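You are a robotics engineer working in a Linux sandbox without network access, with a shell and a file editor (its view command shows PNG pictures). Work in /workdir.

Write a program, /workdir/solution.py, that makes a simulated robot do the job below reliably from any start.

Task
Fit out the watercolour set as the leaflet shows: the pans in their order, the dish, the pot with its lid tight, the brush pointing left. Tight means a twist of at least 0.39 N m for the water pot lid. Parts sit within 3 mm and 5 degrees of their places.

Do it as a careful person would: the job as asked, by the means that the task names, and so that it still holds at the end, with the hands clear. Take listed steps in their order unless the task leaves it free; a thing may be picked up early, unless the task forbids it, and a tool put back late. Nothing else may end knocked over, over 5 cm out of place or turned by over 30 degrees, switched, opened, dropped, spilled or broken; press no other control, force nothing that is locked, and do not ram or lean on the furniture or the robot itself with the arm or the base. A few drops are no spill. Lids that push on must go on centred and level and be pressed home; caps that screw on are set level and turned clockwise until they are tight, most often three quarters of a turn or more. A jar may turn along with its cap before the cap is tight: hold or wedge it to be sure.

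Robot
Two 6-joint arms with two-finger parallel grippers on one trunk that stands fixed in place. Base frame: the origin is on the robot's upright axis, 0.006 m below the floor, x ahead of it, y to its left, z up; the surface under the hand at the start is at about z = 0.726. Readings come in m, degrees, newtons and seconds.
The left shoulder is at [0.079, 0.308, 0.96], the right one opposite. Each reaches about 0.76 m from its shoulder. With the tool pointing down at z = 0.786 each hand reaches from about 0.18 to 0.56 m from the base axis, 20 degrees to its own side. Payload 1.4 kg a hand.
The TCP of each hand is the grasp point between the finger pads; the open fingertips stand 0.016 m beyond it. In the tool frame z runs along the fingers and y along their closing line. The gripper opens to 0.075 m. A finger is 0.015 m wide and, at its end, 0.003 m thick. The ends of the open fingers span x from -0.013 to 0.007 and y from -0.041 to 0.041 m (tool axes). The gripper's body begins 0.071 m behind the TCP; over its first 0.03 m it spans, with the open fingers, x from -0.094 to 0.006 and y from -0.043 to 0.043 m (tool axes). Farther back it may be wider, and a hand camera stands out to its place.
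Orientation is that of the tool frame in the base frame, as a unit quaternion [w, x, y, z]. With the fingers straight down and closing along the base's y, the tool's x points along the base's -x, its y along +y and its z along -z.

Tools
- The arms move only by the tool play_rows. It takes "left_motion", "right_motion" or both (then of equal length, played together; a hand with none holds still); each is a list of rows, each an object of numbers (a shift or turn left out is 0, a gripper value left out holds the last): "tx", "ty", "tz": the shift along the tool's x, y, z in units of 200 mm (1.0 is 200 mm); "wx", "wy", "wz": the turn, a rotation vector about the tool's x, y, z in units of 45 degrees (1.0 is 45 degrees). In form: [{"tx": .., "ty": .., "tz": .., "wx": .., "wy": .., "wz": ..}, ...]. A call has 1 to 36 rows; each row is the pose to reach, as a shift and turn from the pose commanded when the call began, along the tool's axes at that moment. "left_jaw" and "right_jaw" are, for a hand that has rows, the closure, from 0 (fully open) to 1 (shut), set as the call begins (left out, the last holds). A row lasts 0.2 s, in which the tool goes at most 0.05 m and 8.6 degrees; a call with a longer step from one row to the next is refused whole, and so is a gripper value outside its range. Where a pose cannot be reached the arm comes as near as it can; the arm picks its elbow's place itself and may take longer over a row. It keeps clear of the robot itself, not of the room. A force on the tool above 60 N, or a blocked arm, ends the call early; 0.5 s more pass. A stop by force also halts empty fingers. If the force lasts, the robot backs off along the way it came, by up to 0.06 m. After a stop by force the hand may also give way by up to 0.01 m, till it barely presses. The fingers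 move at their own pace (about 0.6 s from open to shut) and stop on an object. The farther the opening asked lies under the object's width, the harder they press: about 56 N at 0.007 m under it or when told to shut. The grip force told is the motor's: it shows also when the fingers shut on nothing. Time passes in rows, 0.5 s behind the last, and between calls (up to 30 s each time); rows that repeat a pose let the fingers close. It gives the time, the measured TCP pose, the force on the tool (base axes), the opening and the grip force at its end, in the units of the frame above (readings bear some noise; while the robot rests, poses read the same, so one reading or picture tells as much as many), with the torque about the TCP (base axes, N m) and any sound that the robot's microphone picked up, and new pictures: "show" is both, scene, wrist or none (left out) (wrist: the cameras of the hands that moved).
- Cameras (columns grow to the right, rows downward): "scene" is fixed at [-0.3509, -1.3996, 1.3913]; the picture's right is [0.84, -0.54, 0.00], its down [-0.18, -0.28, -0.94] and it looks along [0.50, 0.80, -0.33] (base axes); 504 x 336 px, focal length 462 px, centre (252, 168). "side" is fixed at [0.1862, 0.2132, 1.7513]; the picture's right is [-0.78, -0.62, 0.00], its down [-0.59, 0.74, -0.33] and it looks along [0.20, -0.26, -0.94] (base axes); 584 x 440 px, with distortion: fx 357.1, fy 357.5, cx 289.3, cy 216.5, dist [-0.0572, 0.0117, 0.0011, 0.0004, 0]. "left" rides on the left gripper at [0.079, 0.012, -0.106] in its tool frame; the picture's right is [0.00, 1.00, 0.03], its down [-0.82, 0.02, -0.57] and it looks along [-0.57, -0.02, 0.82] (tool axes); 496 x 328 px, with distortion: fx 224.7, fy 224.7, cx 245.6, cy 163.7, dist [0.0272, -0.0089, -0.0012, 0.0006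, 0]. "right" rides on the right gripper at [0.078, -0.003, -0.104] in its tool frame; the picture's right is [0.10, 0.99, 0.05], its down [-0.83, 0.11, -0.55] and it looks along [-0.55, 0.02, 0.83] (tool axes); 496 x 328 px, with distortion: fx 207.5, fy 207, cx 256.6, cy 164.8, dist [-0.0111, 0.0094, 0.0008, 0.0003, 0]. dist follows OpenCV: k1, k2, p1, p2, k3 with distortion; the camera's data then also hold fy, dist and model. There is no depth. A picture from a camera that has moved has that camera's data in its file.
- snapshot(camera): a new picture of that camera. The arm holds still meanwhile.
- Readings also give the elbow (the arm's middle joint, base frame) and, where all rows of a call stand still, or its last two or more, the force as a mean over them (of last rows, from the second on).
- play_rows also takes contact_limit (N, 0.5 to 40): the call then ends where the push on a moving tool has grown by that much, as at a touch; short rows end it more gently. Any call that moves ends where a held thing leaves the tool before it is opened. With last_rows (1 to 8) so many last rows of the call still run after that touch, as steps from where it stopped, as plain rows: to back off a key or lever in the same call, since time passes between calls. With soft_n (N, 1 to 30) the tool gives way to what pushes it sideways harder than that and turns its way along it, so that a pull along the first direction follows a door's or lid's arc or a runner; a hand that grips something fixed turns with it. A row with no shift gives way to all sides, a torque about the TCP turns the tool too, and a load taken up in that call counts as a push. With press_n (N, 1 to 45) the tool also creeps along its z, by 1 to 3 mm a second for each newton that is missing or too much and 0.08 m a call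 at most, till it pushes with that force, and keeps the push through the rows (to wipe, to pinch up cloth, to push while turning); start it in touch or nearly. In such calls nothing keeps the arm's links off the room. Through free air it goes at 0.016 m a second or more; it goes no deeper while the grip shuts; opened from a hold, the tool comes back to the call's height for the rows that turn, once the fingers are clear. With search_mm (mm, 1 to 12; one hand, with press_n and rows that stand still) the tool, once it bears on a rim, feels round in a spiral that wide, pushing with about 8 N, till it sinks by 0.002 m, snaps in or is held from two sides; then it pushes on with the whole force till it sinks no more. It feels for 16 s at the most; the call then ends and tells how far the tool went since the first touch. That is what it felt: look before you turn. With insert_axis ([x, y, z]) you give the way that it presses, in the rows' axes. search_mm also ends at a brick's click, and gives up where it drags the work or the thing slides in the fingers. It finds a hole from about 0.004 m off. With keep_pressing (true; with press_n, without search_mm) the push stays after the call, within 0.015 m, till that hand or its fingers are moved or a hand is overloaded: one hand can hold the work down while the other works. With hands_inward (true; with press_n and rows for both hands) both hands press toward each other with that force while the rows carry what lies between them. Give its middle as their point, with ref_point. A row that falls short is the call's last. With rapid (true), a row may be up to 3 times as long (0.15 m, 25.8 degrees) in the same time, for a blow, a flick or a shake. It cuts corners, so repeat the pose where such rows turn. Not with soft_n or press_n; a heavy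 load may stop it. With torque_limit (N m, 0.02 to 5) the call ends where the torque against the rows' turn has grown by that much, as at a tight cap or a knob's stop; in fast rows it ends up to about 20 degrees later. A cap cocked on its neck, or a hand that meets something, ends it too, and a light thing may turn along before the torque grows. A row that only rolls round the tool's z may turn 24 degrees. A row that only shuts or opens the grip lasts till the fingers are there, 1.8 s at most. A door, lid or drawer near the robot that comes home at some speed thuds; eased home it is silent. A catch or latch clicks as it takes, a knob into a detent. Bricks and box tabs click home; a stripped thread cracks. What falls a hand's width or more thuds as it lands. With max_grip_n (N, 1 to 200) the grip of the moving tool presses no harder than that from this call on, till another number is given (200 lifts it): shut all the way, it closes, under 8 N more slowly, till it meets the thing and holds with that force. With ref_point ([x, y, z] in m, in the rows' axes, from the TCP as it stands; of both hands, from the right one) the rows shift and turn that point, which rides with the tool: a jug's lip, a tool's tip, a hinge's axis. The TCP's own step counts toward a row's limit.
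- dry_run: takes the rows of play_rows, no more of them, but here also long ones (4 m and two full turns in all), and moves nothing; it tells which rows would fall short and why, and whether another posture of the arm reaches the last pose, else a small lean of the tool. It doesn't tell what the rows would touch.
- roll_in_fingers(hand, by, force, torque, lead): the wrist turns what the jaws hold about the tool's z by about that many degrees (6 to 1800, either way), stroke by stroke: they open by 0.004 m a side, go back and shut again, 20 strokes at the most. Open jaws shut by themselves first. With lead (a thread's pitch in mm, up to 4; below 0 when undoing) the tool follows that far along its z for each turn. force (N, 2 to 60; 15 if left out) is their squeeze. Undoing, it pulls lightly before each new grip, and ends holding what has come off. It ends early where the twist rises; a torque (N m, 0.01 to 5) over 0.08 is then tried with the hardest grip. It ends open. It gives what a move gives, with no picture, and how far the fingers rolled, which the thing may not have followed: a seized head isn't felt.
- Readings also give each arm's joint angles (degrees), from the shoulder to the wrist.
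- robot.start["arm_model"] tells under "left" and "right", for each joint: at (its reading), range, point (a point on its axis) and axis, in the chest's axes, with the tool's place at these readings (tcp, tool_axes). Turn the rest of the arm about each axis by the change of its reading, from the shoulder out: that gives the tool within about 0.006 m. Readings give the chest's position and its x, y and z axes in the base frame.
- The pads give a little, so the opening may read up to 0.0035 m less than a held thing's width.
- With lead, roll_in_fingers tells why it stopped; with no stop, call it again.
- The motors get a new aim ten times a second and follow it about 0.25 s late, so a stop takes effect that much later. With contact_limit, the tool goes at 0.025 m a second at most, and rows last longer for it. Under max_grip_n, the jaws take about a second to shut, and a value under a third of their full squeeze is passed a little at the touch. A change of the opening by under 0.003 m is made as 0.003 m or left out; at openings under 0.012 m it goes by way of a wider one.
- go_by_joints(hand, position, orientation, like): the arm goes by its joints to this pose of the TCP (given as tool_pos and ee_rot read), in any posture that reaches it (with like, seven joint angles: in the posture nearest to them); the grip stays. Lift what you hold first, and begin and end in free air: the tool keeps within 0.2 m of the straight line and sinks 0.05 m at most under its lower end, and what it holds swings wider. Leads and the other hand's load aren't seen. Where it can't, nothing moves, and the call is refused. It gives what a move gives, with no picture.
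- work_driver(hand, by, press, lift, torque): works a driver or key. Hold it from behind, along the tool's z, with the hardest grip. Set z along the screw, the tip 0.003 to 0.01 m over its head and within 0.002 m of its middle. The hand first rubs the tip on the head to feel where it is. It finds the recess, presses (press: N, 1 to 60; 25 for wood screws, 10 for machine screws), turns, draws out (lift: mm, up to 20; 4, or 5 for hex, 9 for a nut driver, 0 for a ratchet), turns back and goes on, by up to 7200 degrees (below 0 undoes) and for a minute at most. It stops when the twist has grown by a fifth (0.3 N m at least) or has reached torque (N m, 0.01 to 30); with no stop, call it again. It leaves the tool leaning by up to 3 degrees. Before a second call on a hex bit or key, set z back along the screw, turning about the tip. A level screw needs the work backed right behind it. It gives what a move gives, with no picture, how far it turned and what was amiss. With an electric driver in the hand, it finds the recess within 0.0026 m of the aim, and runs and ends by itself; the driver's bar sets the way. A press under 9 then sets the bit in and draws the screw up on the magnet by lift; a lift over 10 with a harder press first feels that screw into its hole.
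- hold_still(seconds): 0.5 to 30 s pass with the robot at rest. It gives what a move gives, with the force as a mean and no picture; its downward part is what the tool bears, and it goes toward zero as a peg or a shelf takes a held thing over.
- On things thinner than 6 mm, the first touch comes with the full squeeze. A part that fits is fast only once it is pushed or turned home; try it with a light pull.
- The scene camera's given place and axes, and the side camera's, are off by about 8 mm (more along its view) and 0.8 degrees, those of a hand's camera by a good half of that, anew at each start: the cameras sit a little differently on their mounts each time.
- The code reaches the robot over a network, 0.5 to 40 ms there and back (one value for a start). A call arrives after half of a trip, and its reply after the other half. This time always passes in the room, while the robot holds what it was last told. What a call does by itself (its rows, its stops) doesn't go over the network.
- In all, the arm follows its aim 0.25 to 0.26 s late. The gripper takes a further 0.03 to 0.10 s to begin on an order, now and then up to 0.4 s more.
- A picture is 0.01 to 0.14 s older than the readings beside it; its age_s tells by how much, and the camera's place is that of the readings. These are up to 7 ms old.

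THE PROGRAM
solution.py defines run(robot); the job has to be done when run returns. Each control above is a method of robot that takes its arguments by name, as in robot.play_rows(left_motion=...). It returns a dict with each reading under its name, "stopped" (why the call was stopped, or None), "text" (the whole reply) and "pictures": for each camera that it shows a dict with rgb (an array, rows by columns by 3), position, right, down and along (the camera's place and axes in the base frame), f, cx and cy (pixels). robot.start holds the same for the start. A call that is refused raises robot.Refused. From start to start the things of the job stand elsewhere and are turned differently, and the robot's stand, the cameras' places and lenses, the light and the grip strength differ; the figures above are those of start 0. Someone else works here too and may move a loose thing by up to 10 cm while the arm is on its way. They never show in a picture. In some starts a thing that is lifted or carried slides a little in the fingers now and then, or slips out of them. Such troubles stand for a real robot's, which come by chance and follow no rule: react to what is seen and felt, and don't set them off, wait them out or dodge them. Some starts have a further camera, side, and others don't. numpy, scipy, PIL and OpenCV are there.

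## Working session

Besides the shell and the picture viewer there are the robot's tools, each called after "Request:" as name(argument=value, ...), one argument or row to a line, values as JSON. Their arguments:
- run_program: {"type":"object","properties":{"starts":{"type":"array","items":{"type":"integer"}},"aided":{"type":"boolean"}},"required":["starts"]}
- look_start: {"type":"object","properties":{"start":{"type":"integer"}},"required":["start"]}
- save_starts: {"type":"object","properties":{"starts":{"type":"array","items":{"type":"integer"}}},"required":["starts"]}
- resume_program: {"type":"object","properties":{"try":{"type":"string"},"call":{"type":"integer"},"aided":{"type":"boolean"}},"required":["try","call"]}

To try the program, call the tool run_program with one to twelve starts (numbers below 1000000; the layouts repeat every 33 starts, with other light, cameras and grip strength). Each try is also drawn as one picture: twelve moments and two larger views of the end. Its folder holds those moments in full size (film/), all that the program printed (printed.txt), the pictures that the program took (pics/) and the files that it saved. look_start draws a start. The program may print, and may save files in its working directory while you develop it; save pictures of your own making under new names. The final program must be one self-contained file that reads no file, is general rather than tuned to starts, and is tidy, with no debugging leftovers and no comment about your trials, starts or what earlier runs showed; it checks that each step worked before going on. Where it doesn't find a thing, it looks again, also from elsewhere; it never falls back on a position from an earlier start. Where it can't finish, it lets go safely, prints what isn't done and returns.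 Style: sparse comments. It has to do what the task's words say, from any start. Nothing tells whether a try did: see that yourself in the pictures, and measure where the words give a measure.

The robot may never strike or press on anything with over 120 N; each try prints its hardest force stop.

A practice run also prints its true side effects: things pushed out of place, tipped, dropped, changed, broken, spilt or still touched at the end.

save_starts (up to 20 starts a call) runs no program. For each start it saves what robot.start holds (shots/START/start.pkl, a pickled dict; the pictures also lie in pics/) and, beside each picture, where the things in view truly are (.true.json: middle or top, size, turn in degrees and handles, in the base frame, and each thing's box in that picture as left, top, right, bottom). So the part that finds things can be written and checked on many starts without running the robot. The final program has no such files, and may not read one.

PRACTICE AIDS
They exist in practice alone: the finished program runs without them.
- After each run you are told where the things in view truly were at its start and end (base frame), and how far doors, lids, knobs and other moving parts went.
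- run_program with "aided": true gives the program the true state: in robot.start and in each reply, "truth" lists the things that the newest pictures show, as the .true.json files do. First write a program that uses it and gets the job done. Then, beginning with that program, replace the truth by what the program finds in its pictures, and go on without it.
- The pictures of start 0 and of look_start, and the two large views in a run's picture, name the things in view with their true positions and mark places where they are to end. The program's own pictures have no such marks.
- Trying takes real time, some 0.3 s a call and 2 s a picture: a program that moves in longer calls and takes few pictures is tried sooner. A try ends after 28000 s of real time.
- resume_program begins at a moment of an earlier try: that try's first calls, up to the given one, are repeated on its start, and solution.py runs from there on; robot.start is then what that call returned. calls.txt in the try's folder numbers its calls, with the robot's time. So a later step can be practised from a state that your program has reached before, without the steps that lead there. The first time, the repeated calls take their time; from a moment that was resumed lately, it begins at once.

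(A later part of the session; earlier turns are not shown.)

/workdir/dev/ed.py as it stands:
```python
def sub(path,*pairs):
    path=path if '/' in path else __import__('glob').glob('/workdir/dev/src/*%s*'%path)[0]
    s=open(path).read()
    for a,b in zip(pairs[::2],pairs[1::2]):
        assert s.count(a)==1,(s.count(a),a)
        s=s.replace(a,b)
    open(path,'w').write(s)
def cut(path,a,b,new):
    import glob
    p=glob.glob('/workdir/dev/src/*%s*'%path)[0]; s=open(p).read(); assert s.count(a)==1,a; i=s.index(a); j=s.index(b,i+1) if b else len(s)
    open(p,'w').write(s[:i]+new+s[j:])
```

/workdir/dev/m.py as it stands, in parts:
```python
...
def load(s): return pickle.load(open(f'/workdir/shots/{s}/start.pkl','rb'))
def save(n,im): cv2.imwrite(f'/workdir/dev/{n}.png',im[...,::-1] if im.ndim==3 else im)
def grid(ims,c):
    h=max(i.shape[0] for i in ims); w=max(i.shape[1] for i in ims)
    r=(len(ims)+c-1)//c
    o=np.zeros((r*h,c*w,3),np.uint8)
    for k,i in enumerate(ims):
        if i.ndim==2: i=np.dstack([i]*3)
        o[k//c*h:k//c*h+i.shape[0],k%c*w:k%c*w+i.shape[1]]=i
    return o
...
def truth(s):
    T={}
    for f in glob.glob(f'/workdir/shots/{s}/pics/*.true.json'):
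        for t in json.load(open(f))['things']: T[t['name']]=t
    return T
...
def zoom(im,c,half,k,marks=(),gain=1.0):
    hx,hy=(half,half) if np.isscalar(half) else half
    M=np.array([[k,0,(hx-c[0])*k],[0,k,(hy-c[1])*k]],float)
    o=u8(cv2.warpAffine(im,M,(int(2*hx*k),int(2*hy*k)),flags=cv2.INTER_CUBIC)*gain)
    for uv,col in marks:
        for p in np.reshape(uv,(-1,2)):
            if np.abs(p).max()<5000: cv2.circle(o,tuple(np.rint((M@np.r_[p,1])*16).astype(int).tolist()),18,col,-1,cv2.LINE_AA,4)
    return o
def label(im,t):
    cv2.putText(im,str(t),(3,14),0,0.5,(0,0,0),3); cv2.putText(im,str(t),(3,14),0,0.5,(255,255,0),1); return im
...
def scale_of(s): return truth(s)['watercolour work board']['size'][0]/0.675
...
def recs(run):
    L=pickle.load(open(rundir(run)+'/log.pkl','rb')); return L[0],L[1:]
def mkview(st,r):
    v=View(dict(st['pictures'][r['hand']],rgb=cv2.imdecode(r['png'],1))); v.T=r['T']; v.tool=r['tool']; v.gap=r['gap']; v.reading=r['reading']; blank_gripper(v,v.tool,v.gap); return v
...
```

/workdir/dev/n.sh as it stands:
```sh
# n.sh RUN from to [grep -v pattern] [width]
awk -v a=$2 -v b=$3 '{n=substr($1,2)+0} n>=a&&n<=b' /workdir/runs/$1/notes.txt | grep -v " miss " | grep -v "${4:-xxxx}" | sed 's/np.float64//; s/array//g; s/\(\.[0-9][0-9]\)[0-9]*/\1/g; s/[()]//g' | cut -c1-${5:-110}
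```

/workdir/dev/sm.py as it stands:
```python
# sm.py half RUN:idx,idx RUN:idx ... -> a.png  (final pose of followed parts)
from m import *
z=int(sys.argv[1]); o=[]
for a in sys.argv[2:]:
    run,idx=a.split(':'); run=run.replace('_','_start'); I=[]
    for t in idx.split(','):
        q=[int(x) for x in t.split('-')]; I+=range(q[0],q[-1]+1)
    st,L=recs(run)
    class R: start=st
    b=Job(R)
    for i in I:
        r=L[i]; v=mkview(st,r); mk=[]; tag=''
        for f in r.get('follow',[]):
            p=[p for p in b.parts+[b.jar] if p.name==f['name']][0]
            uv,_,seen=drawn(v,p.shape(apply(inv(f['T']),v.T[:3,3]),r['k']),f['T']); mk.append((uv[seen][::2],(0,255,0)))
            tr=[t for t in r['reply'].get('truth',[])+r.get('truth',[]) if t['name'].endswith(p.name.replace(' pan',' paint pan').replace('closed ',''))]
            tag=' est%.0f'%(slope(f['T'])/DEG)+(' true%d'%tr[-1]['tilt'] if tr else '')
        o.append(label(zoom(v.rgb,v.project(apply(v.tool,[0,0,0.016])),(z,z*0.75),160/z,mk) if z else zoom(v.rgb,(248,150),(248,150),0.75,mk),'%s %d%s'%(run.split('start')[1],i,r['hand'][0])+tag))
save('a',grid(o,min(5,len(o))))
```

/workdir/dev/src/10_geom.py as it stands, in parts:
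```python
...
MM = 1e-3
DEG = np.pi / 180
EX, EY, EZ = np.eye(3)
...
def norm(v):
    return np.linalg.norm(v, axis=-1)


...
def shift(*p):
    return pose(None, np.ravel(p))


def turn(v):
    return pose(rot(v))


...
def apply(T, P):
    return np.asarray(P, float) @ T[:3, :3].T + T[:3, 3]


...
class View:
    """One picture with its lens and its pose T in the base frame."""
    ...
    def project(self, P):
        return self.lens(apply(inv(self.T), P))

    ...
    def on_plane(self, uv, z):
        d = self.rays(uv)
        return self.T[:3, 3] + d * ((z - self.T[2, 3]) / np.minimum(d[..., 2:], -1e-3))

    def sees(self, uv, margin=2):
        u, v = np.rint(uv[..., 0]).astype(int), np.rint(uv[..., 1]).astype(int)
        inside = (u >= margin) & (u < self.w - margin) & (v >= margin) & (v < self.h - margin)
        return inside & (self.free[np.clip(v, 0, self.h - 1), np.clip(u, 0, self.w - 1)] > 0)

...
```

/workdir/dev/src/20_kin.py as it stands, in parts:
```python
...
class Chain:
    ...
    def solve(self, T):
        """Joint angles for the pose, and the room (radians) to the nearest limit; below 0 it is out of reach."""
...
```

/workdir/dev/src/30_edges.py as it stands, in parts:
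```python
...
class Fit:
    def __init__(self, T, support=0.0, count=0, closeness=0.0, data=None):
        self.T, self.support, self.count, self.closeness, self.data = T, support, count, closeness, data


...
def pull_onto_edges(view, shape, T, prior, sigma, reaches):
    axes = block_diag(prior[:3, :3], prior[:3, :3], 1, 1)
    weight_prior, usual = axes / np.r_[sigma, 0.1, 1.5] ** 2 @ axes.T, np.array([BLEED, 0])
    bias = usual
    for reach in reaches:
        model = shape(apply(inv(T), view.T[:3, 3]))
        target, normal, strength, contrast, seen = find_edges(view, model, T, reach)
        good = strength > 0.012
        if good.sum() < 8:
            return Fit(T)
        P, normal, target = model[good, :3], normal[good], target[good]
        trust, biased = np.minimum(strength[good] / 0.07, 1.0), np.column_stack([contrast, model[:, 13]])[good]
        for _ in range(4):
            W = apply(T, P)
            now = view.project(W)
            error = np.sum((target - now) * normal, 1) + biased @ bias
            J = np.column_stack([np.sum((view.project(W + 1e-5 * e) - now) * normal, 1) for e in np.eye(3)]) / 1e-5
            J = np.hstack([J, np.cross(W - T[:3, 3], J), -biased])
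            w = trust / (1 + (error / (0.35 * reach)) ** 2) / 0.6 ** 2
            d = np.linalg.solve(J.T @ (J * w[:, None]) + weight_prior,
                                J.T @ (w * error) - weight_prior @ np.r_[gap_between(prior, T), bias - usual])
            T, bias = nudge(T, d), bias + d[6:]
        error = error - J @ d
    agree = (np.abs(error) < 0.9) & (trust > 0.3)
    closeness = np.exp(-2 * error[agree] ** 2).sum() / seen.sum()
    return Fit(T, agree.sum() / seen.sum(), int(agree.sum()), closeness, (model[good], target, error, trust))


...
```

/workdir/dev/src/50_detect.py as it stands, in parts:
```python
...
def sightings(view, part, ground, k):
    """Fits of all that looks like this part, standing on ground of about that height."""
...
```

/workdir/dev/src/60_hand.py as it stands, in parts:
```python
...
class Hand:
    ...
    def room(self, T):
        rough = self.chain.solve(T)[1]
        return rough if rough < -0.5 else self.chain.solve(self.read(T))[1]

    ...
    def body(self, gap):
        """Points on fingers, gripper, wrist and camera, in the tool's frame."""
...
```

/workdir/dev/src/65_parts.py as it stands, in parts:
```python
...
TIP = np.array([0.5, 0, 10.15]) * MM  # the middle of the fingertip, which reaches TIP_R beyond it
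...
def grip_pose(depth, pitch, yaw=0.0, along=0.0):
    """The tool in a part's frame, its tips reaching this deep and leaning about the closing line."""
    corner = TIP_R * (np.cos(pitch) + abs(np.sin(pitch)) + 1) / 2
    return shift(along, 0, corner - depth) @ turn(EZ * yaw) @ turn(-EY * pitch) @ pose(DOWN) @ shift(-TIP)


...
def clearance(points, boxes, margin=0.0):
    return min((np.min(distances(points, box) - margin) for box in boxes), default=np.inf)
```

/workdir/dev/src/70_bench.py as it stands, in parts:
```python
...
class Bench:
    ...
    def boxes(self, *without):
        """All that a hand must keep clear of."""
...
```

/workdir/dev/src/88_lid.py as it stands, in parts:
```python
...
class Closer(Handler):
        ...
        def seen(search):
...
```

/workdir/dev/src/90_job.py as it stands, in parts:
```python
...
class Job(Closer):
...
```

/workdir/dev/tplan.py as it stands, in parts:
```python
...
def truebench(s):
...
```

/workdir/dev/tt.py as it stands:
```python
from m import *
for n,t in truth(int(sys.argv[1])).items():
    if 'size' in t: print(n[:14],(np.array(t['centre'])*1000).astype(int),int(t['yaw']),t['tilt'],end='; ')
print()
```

```bash
cd /workdir/dev; sh n.sh 022_start3 46 50 "xx" 90;  sh n.sh 022_start3 66 94 "assign \(red\|pur\|blu\|gre\|bro\|bla\)\|stage\|AT\|sink\|1 False" 100;  python3 sm.py 0 022_3:66-73,91,92
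```

```text
#46 yellow pan 0.98 109 [ 0.25 0.94 0.4 0. -0. 0.57] loose 0.00 0.26
#46 plan yellow pan 0.32 0.09 0.23 0.23 right pitch 20 width 41.5 False
#47 yellow pan 1 119 [ 5.13 0.35 -0.59 0. -0. -0.29] loose 0.01 1.15
#48 yellow pan 0.99 118 [ 0.65 0.24 -0.03 -0. -0. 0.33] loose 0.02 1.01
#48 reach 16.3 [ 0.51 0.07 -0.13 -0.18 0.22 0.23]
#49 yellow pan 1 119 [-0.4 -0.08 0.94 -0. -0. -0.32] loose 0.03 0.95
#49 reach 0 [-0.47 -1.54 0.85 -0.18 -0.03 -0.1 ]
#49 gap 40.3 41.5
#50 yellow pan 0.86 85 [ 1.98 -0.06 2.66 -0. -0. -0.41] loose 0.03 1.53
#50 entry [ 1 -1 0] 9.05 [ inf 7.01 0.53 0.61]
#66 yellow pan 0.98 90 [-0.84 -0.25 0.63 0.07 0.05 -0.41] loose 0.09 2.22
#66 holder 0.96 154 [ 0.49 -0.84 -0.1 0.1 0.03 -0.13]
#66 TRY yellow pan [1 1 0] off [ 0.04 -0.17 0.61]
#66 DONE False
#66 TROUBLE the yellow pan doesn't go in
#68 yellow pan 0.51 54 [ 3.84 1.45 -6.3 0.01 0.01 0.04] loose 0.19 33.2
#68 entry [-1 -1 0] 3.46 [1.59 1.9 inf inf]
#69 yellow pan 0.67 61 [ 2.43 0.22 -0.38 0.05 0.03 0.28] loose 0.24 32.5
#69 holder 0.94 136 [-1.08 -2.96 -0.17 -0.45 0.59 -0.59]
#69 TROUBLE right hand: it fell short
#71 TROUBLE there is no room to put the yellow pan down
#73 yellow pan 0.65 45 [-0.45 -0.07 0.17 -0.55 -0.27 -0.16] loose 0.07 22.5
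#73 plan orange pan 1.74 0.00 inf 0.22 left pitch 10 width 41.5 [288.24 25.83 732.03]
#74 orange pan 0.10 12 [ 6.34 -11.83 -5.45 0. 0. -14.53] loose 0.00 27.7
#74 TROUBLE the orange pan isn't where it was
#76 assign orange pan 0.81 1.07, [445.4 , 436.63, 732.03], [0.6 , 0.59, 0.54]
#76 plan orange pan 1.74 0.00 inf 0.22 left pitch 10 width 41.5 [288.24 25.83 732.03]
#77 orange pan 0.17 21 [ -9.97 5.58 -0.19 0. -0. -12.02] loose 0.01 30.8
#77 TROUBLE the orange pan isn't where it was
#87 assign orange pan 0.08 9.40, [557.74, 350.13, 732.03], [1.03, 0.69, 0.45]
#87 plan red pan 3.95 1.95 inf 0.19 left pitch 44 width 26.5 [ 288.02 -127.14 732.03]
#88 red pan 0.87 110 [-7. -1.94 3.11 -0. -0. -0.41] loose 0.00 3.98
#89 red pan 0.77 98 [-2.59 -1.01 -1.86 -0. -0. 0.02] loose 0.00 1.71
#89 reach 16.3 [-1.86 -1.12 -2.21 -0.15 -0.03 0.28]
#90 red pan 0.72 91 [-0.51 0.14 -0.1 -0. -0. -0.22] loose -0.03 1.23
#90 reach 0 [-0.16 0.06 0.48 -0.19 0.09 -0.2 ]
#90 gap 25.4 26.5
#91 red pan 0.86 103 [ 1.77 -0.89 0.66 0.01 -0. 0.48] loose 0.00 0.34
#92 red pan 0.85 102 [ 0.31 -0.77 -0.11 -0. 0. -0.29] loose 0.00 0.45
#92 plan red pan 0.19 0.00 0.19 0.19 right pitch 10 width 41.5 False
#92 CALL 407 play_rows None heard: thud
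#93 red pan 1 119 [ 2.19 6.72 -0.55 0. -0. 0.12] loose 0.02 1.38
#94 red pan 1 119 [-0.21 -0.36 0.61 0. -0. 0.03] loose 0.04 1.71
#94 reach 16.3 [-0.62 -1.06 0.55 -0.06 0.19 0.26]
```

View /workdir/dev/a.png

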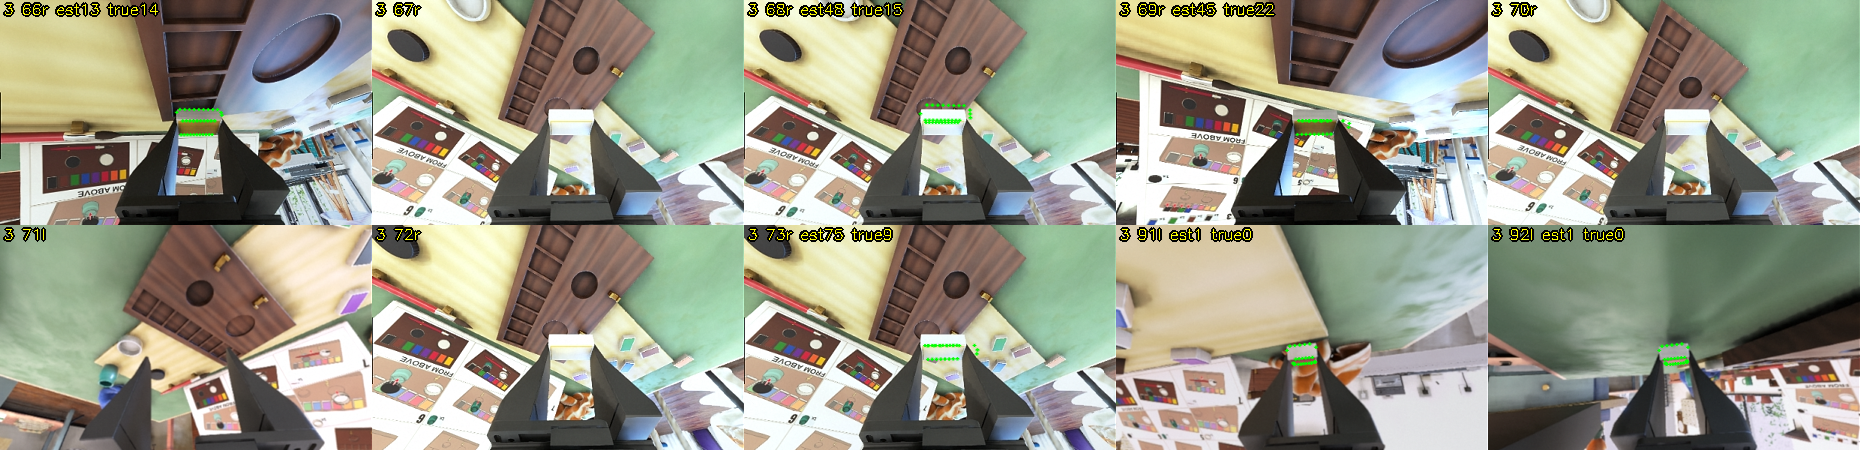

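```bash
cd /workdir/dev; python3 tt.py 5 | cut -c1-130; sh n.sh 022_start5 39 177 | grep "orange" | grep -v "1 False" | head -14; for a in 1:202 2:359 3:318 6:313 11:94 11:143 3:154 4:273 5:465; do sh n.sh 022_start${a%:*} ${a#*:} ${a#*:} "stage\|sink" 70| head -2 | tr '\n' ' '; echo; done; python3 sm.py 0 022_5:49,50,172,174,177,465 022_1:202 022_2:359 022_3:318,154 022_6:313 022_11:94,143 022_4:273
```

```text
walnut paint h [466 124 744] -82 0; yellow paint p [552 530 726] -13 0; orange paint p [188 360 726] -161 0; red paint pan [541 34
#39 assign orange pan 0.31 2.41, [176.94, 361.84, 731.17], [0.76, 0.38, 0.15]
#48 TROUBLE no way to bring the orange pan to its place
#55 assign orange pan 0.61 0.25, [506.3 , 414.51, 739.72], [0.72, 0.61, 0.48]
#64 assign orange pan 0.59 0.33, [675.8 , 413.68, 731.17], [0.77, 0.37, 0.13]
#73 assign orange pan 0.59 0.33, [675.8 , 413.68, 731.17], [0.77, 0.37, 0.13]
#81 assign orange pan 0.59 0.33, [675.8 , 413.68, 731.17], [0.77, 0.37, 0.13]
#89 assign orange pan 0.52 0.50, [619.9 , -27.21, 739.72], [0.77, 0.43, 0.33]
#89 TROUBLE not found: orange pan
#93 assign orange pan 0.49 0.45, [178.39, 361.79, 731.17], [0.83, 0.42, 0.2 ]
#96 assign orange pan 0.43 1.48, [505.58, 344.08, 739.72], [0.65, 0.56, 0.46]
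#176 plan orange pan 0.03 0.00 0.03 0.03 left pitch 10 width 41.3 False
#177 orange pan 0 0 [-12.05 -0.28 0. 0. 0. -6. ] loose 0 0
#177 TROUBLE the orange pan isn't where it was
#202 holder 0.47 67 [ 9.06 -2.41 -2.92 2.05 -0.44 1.54] #202 TROUBLE the holder isn't where it was 
#359 holder 0.52 62 [-0.17 -8.2 -2. -2.46 0.49 0. ] #359 TROUBLE the holder isn't where it was 
#318 holder 0.54 128 [ 2.92 -2.07 0.82 -0.66 -0.29 1.14] #318 TROUBLE the holder isn't where it was 
#313 holder 0.46 102 [ 3.15 0.93 0.54 -0.89 -0.69 0. ] #313 TROUBLE the holder isn't where it was 
#94 holder 0.42 126 [ 6.31 1.43 -2.2 -0.24 -1.24 1.69] #94 TROUBLE the holder isn't where it was 
#143 holder 0.40 92 [-0.73 6.73 0.2 -0.63 0.05 0.52] #143 TROUBLE the holder isn't where it was 
#154 brown pan 0.97 109 [-0.44 -0.01 0.23 -0.04 0.02 0.22] loose 0.02  #154 holder 0.48 141 [-2.35 -4.64 -3.64 0.37 1.16 -0.14] 
#273 holder 0.95 104 [-5.7 2.58 2.03 -0.75 0.08 2.16] #273 brush 0.53 52 [-4.58 -0.08 -2.33 0. -0.01 -0.44] loose 0 0 
#465 pot 0.52 55 [-0.02 0.99 -0.2 0. -0. -0. ] loose 0.07 4.44 #465 TROUBLE the pot isn't where it was 
```

View /workdir/dev/a.png

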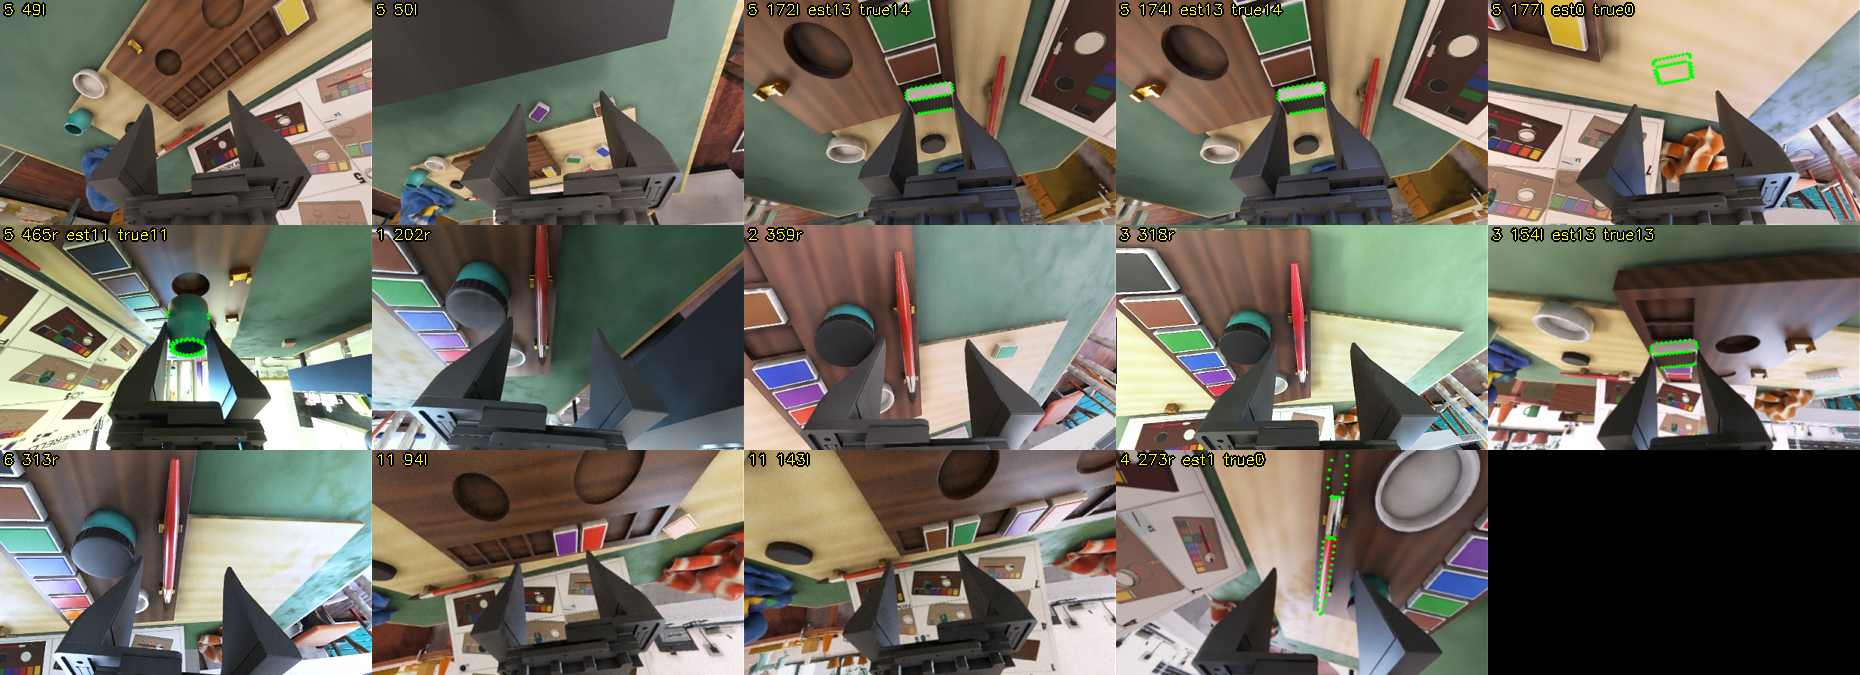

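```bash
cd /workdir/dev; grep -l "left the tool" ../runs/*/notes.txt; grep -h -B2 -A1 "CALL.*left the tool" ../runs/*/notes.txt | cut -c1-130 | head -24; ls ../runs/*/notes.txt | wc -l; grep -c "^#[0-9]* gap" ../runs/*/notes.txt | awk -F: '{s+=$2} END {print s}'; python3 - <<'E'
from m import *
st=load(5); o=[]
for c in st['pictures']:
    if c in('scene','side'):
        v=View(st['pictures'][c]); uv=v.project(np.array([0.188,0.36,0.73])); o.append(zoom(v.rgb,uv,(100,70),3,[(uv,(255,0,0))]))
st,L=recs('022_start5')
for i,r in enumerate(L[:40]):
    v=mkview(st,r); uv=v.project(np.array([0.18,0.36,0.73]))
    if v.sees(uv,20) and len(o)<6 and r['hand']=='left': o.append(label(zoom(v.rgb,uv,(100,70),3,[(uv,(255,0,0))]),i))
save('a',grid(o,3))
E
```

```text
../runs/007_start8/notes.txt
#27 water pot 0.794 [ 0.24 -0.1 -0.04 0.44 -0.06 0. ]
#28 gripped F [0.5, 0.3, -0.1] [-0.02, 0.0, 0.01] gap 42.6 lag [ 0.28 -0.94 -0.36 0.06 -0.11 -0.08] call 70 [('holder', [0.404, -0
#28 CALL 71 play_rows stopped in row 6 (right hand): the held thing left the tool; the commanded pose is now the measured one stop
#29 hold 0.103 [ 0.53 2.18 -0.07 0. -0.01 0. ]
57
301
```

View /workdir/dev/a.png

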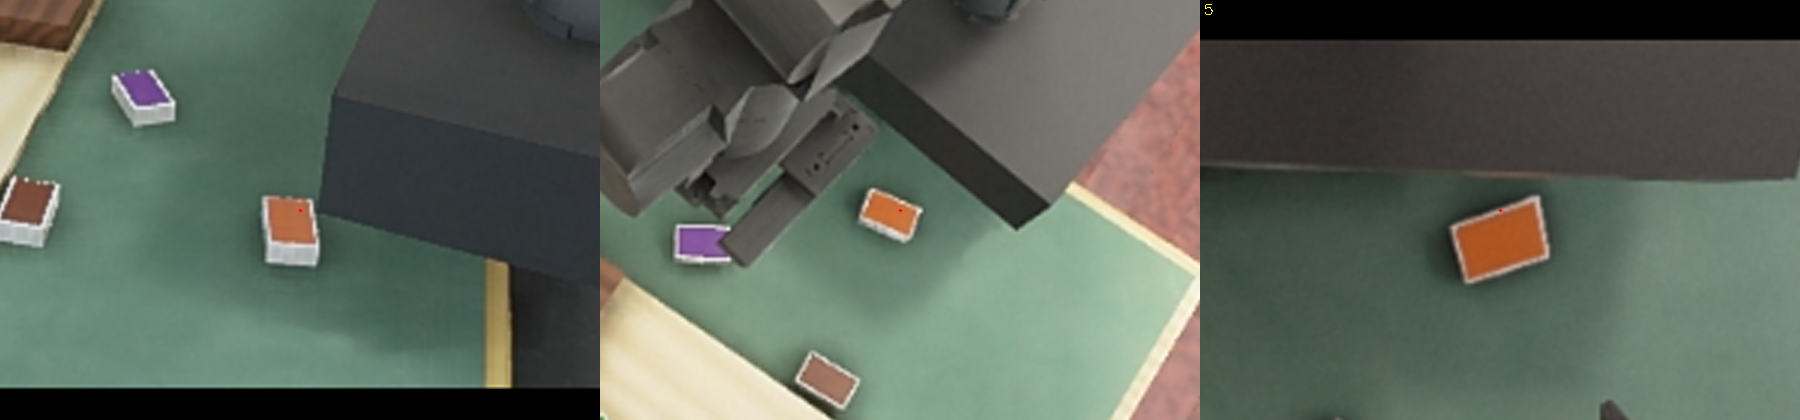

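```bash
cd /workdir/dev; cat tplan.py | head -30; python3 - <<'E'
import sys; sys.argv=['x','0','0']
from tplan import *
b=truebench(5); h=b.hands[0]; p=b.pans[1]; print(h.chain.limits.T/DEG, p.T[:3,3])
bx=b.boxes(p)
for dx in (0,-0.011):
  for yaw in (0,90,180,270):
    for lean in (0,-15,15,-25,25):
      o=[]
      for pitch in range(-60,51,10):
        T=shift(dx,0,0)@p.T@grip_pose(6.3*MM,pitch*DEG,yaw*DEG)@shift(TIP)@turn(EX*lean*DEG)@shift(-TIP)
        r=h.room(T)/DEG; f=clearance(apply(T,h.body(0.05)),bx)*1000
        if r>0 and f>-12: o.append('%d:%.0f/%.0f'%(pitch,r,f))
      if o: print(dx,yaw,lean,*o)
E
```

```text
from m import *
import m,time
def truebench(s):
    class R: start=load(s)
    b=Planner(R); T=truth(s); b.k=k=scale_of(s)*MM
    t=T['watercolour work board']; b.board=pose(rot(EZ*(t['yaw']+90)*DEG),(*t['centre'][:2],t['foot_top_z'][0]+8.8*k))
    t=T['walnut paint holder']; b.holder=pose(rot(EZ*t['yaw']*DEG),np.array(t['centre'])+EZ*3.7*k)
    for i,p in enumerate(b.parts):
        t=T[{'dish':'mixing dish','pot':'water pot','lid':'water pot lid','brush':'red paint brush'}.get(p.name) or p.paint+' paint pan']
        p.T=pose(rot(EZ*t['yaw']*DEG),np.array(t['centre'])+EZ*t['size'][2]/2*(p is not b.brush))
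        if i<8: p.rim=pocket_middle(i)
    return b
if __name__=='__main__':
  for s in range(int(sys.argv[1]),int(sys.argv[2])):
    b=truebench(s); t0=time.time(); out=[]
    def nt(*a): out.append('%s%d%s:%.1f%s'%(a[6][0],round(a[8]),'n' if 20<a[10]<30 else '',a[2],'>' if a[11] is not False else ' '))
    m.note=nt
    for p in b.parts:
        try:
            for _ in range(3):
                h,g,tool,spot=b.plan(p)
                if spot is None: break
                p.T=spot
        except Trouble: out.append('FAIL-%s '%p.name)
        p.T=b.holder@p.seat(b.k)
    print(s,''.join(out),'%.0fs'%(time.time()-t0),flush=True)
[[-148.  -88.    2.  -88.    2. -118.]
 [ 173.  118.  175.   88.  178.  118.]] [0.188 0.36  0.733]
0 90 15 -40:42/-9 -30:35/-8 -20:30/-8 -10:26/-8 0:24/-9
0 90 25 -30:44/-6 -20:39/-7 -10:36/-7 0:34/-8 10:24/-8 20:12/-8 30:1/-9
0 180 0 -40:36/2 -30:46/3 -20:39/4
0 180 -15 -40:36/-9 -30:46/1 -20:39/0
0 180 15 -40:34/-9 -30:44/-1 -20:41/-7
0 180 -25 -30:45/-3 -20:41/-4
0 180 25 -30:42/-11
0 270 -25 30:8/-9
-0.011 180 0 -40:38/-8 -30:46/-8 -20:36/-7
-0.011 180 -15 -40:38/-9 -30:46/-4 -20:36/-5
-0.011 180 15 -40:36/-11 -30:46/-10 -20:39/-9
-0.011 180 -25 -30:47/-3 -20:38/-4
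-0.011 180 25 -30:43/-11
```

```bash
cd /workdir/dev; python3 - <<'E'
from ed import *
sub('30_','''    def __init__(self, T, support=0.0, count=0, closeness=0.0, data=None):
        self.T, self.support, self.count, self.closeness, self.data = T, support, count, closeness, data
''','''    """support is the share of the samples that lie on edges; least is that share in the worst direction."""

    def __init__(self, T, support=0.0, least=0.0, count=0, closeness=0.0, data=None):
        self.T, self.support, self.least, self.count, self.closeness, self.data = T, support, least, count, closeness, data
''','''        P, normal, target = model[good, :3], normal[good], target[good]
''','''        expected = normal[seen].T @ normal[seen] + 0.1 * np.eye(2)
        P, normal, target = model[good, :3], normal[good], target[good]
''','''    return Fit(T, agree.sum() / seen.sum(), int(''','''    least = np.linalg.eigvals(np.linalg.solve(expected, normal[agree].T @ normal[agree])).real.min()
    return Fit(T, agree.sum() / seen.sum(), least, int(''')
E
cat > tg.py <<'E'
from m import *
import time
NM={'dish':'mixing dish','pot':'water pot','lid':'water pot lid','closed pot':'water pot lid','brush':'red paint brush'}
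A={}; t0=time.time(); TT={}
for s,rng in ((2,range(0,230,2)),(5,range(0,120,2)),(11,range(0,80,2)),(3,range(20,90,2)),(9,range(0,40,2))):
    st,L=recs('022_start%d'%s)
    class R: start=st
    b=Job(R); k=scale_of(s)*MM
    for i in rng:
        r=L[i]
        if r['gap']<0.07 or 'follow' in r: continue
        v=mkview(st,r); T={t['name']:t for t in r['reply']['truth']}
        for p in [b.pans[0],b.pans[3],b.pans[4]]+b.parts[8:]:
            t=time.time(); F=sightings(v,p,0.727,k); TT[p.name]=TT.get(p.name,0)+time.time()-t
            for f in F:
                C=[np.array(t['centre']) for n,t in {**truth(s),**T}.items() if (n.endswith('pan') if p in b.pans else n==NM[p.name])]
                q=v.on_plane(v.project(f.T[:3,3]),0.727+part_h if (part_h:=p.height*k) else 0)
                if abs(f.T[2,3]-q[2])>0.022: continue
                ok=min(norm((c-q)[:2]) for c in C)<0.04
                A.setdefault((p.name.split()[-1],ok),[]).append((f.support,f.least))
for k,a in sorted(A.items()): a=np.array(a); print(k,len(a),np.percentile(a[:,0],[5,50,95]),np.percentile(a[:,1],[2,10,25,50,75,90,98]))
print({k:round(v) for k,v in TT.items()})
E
timeout 550 python3 tg.py
```

```text
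('brush', np.False_) 36 [0.73  0.79  0.915] [0.441 0.535 0.571 0.668 0.738 0.864 0.926]
('brush', np.True_) 101 [0.846 0.968 1.   ] [0.475 0.646 0.782 0.948 0.987 0.997 0.998]
('dish', np.True_) 33 [0.781 0.931 0.984] [0.692 0.744 0.849 0.882 0.934 0.952 0.998]
('lid', np.False_) 3 [0.769 0.819 0.982] [0.611 0.634 0.676 0.747 0.872 0.947 0.987]
('lid', np.True_) 40 [1. 1. 1.] [0.953 0.996 0.996 0.996 0.997 0.997 0.997]
('pan', np.False_) 667 [0.729 0.786 0.943] [0.259 0.278 0.354 0.497 0.647 0.807 0.952]
('pan', np.True_) 572 [0.814 1.    1.   ] [0.501 0.841 0.992 0.995 0.996 0.996 0.996]
('pot', np.True_) 26 [0.787 0.955 0.998] [0.71  0.739 0.85  0.924 0.97  0.977 0.998]
{'yellow pan': 31, 'purple pan': 49, 'blue pan': 49, 'dish': 15, 'pot': 21, 'lid': 18, 'brush': 104}
```

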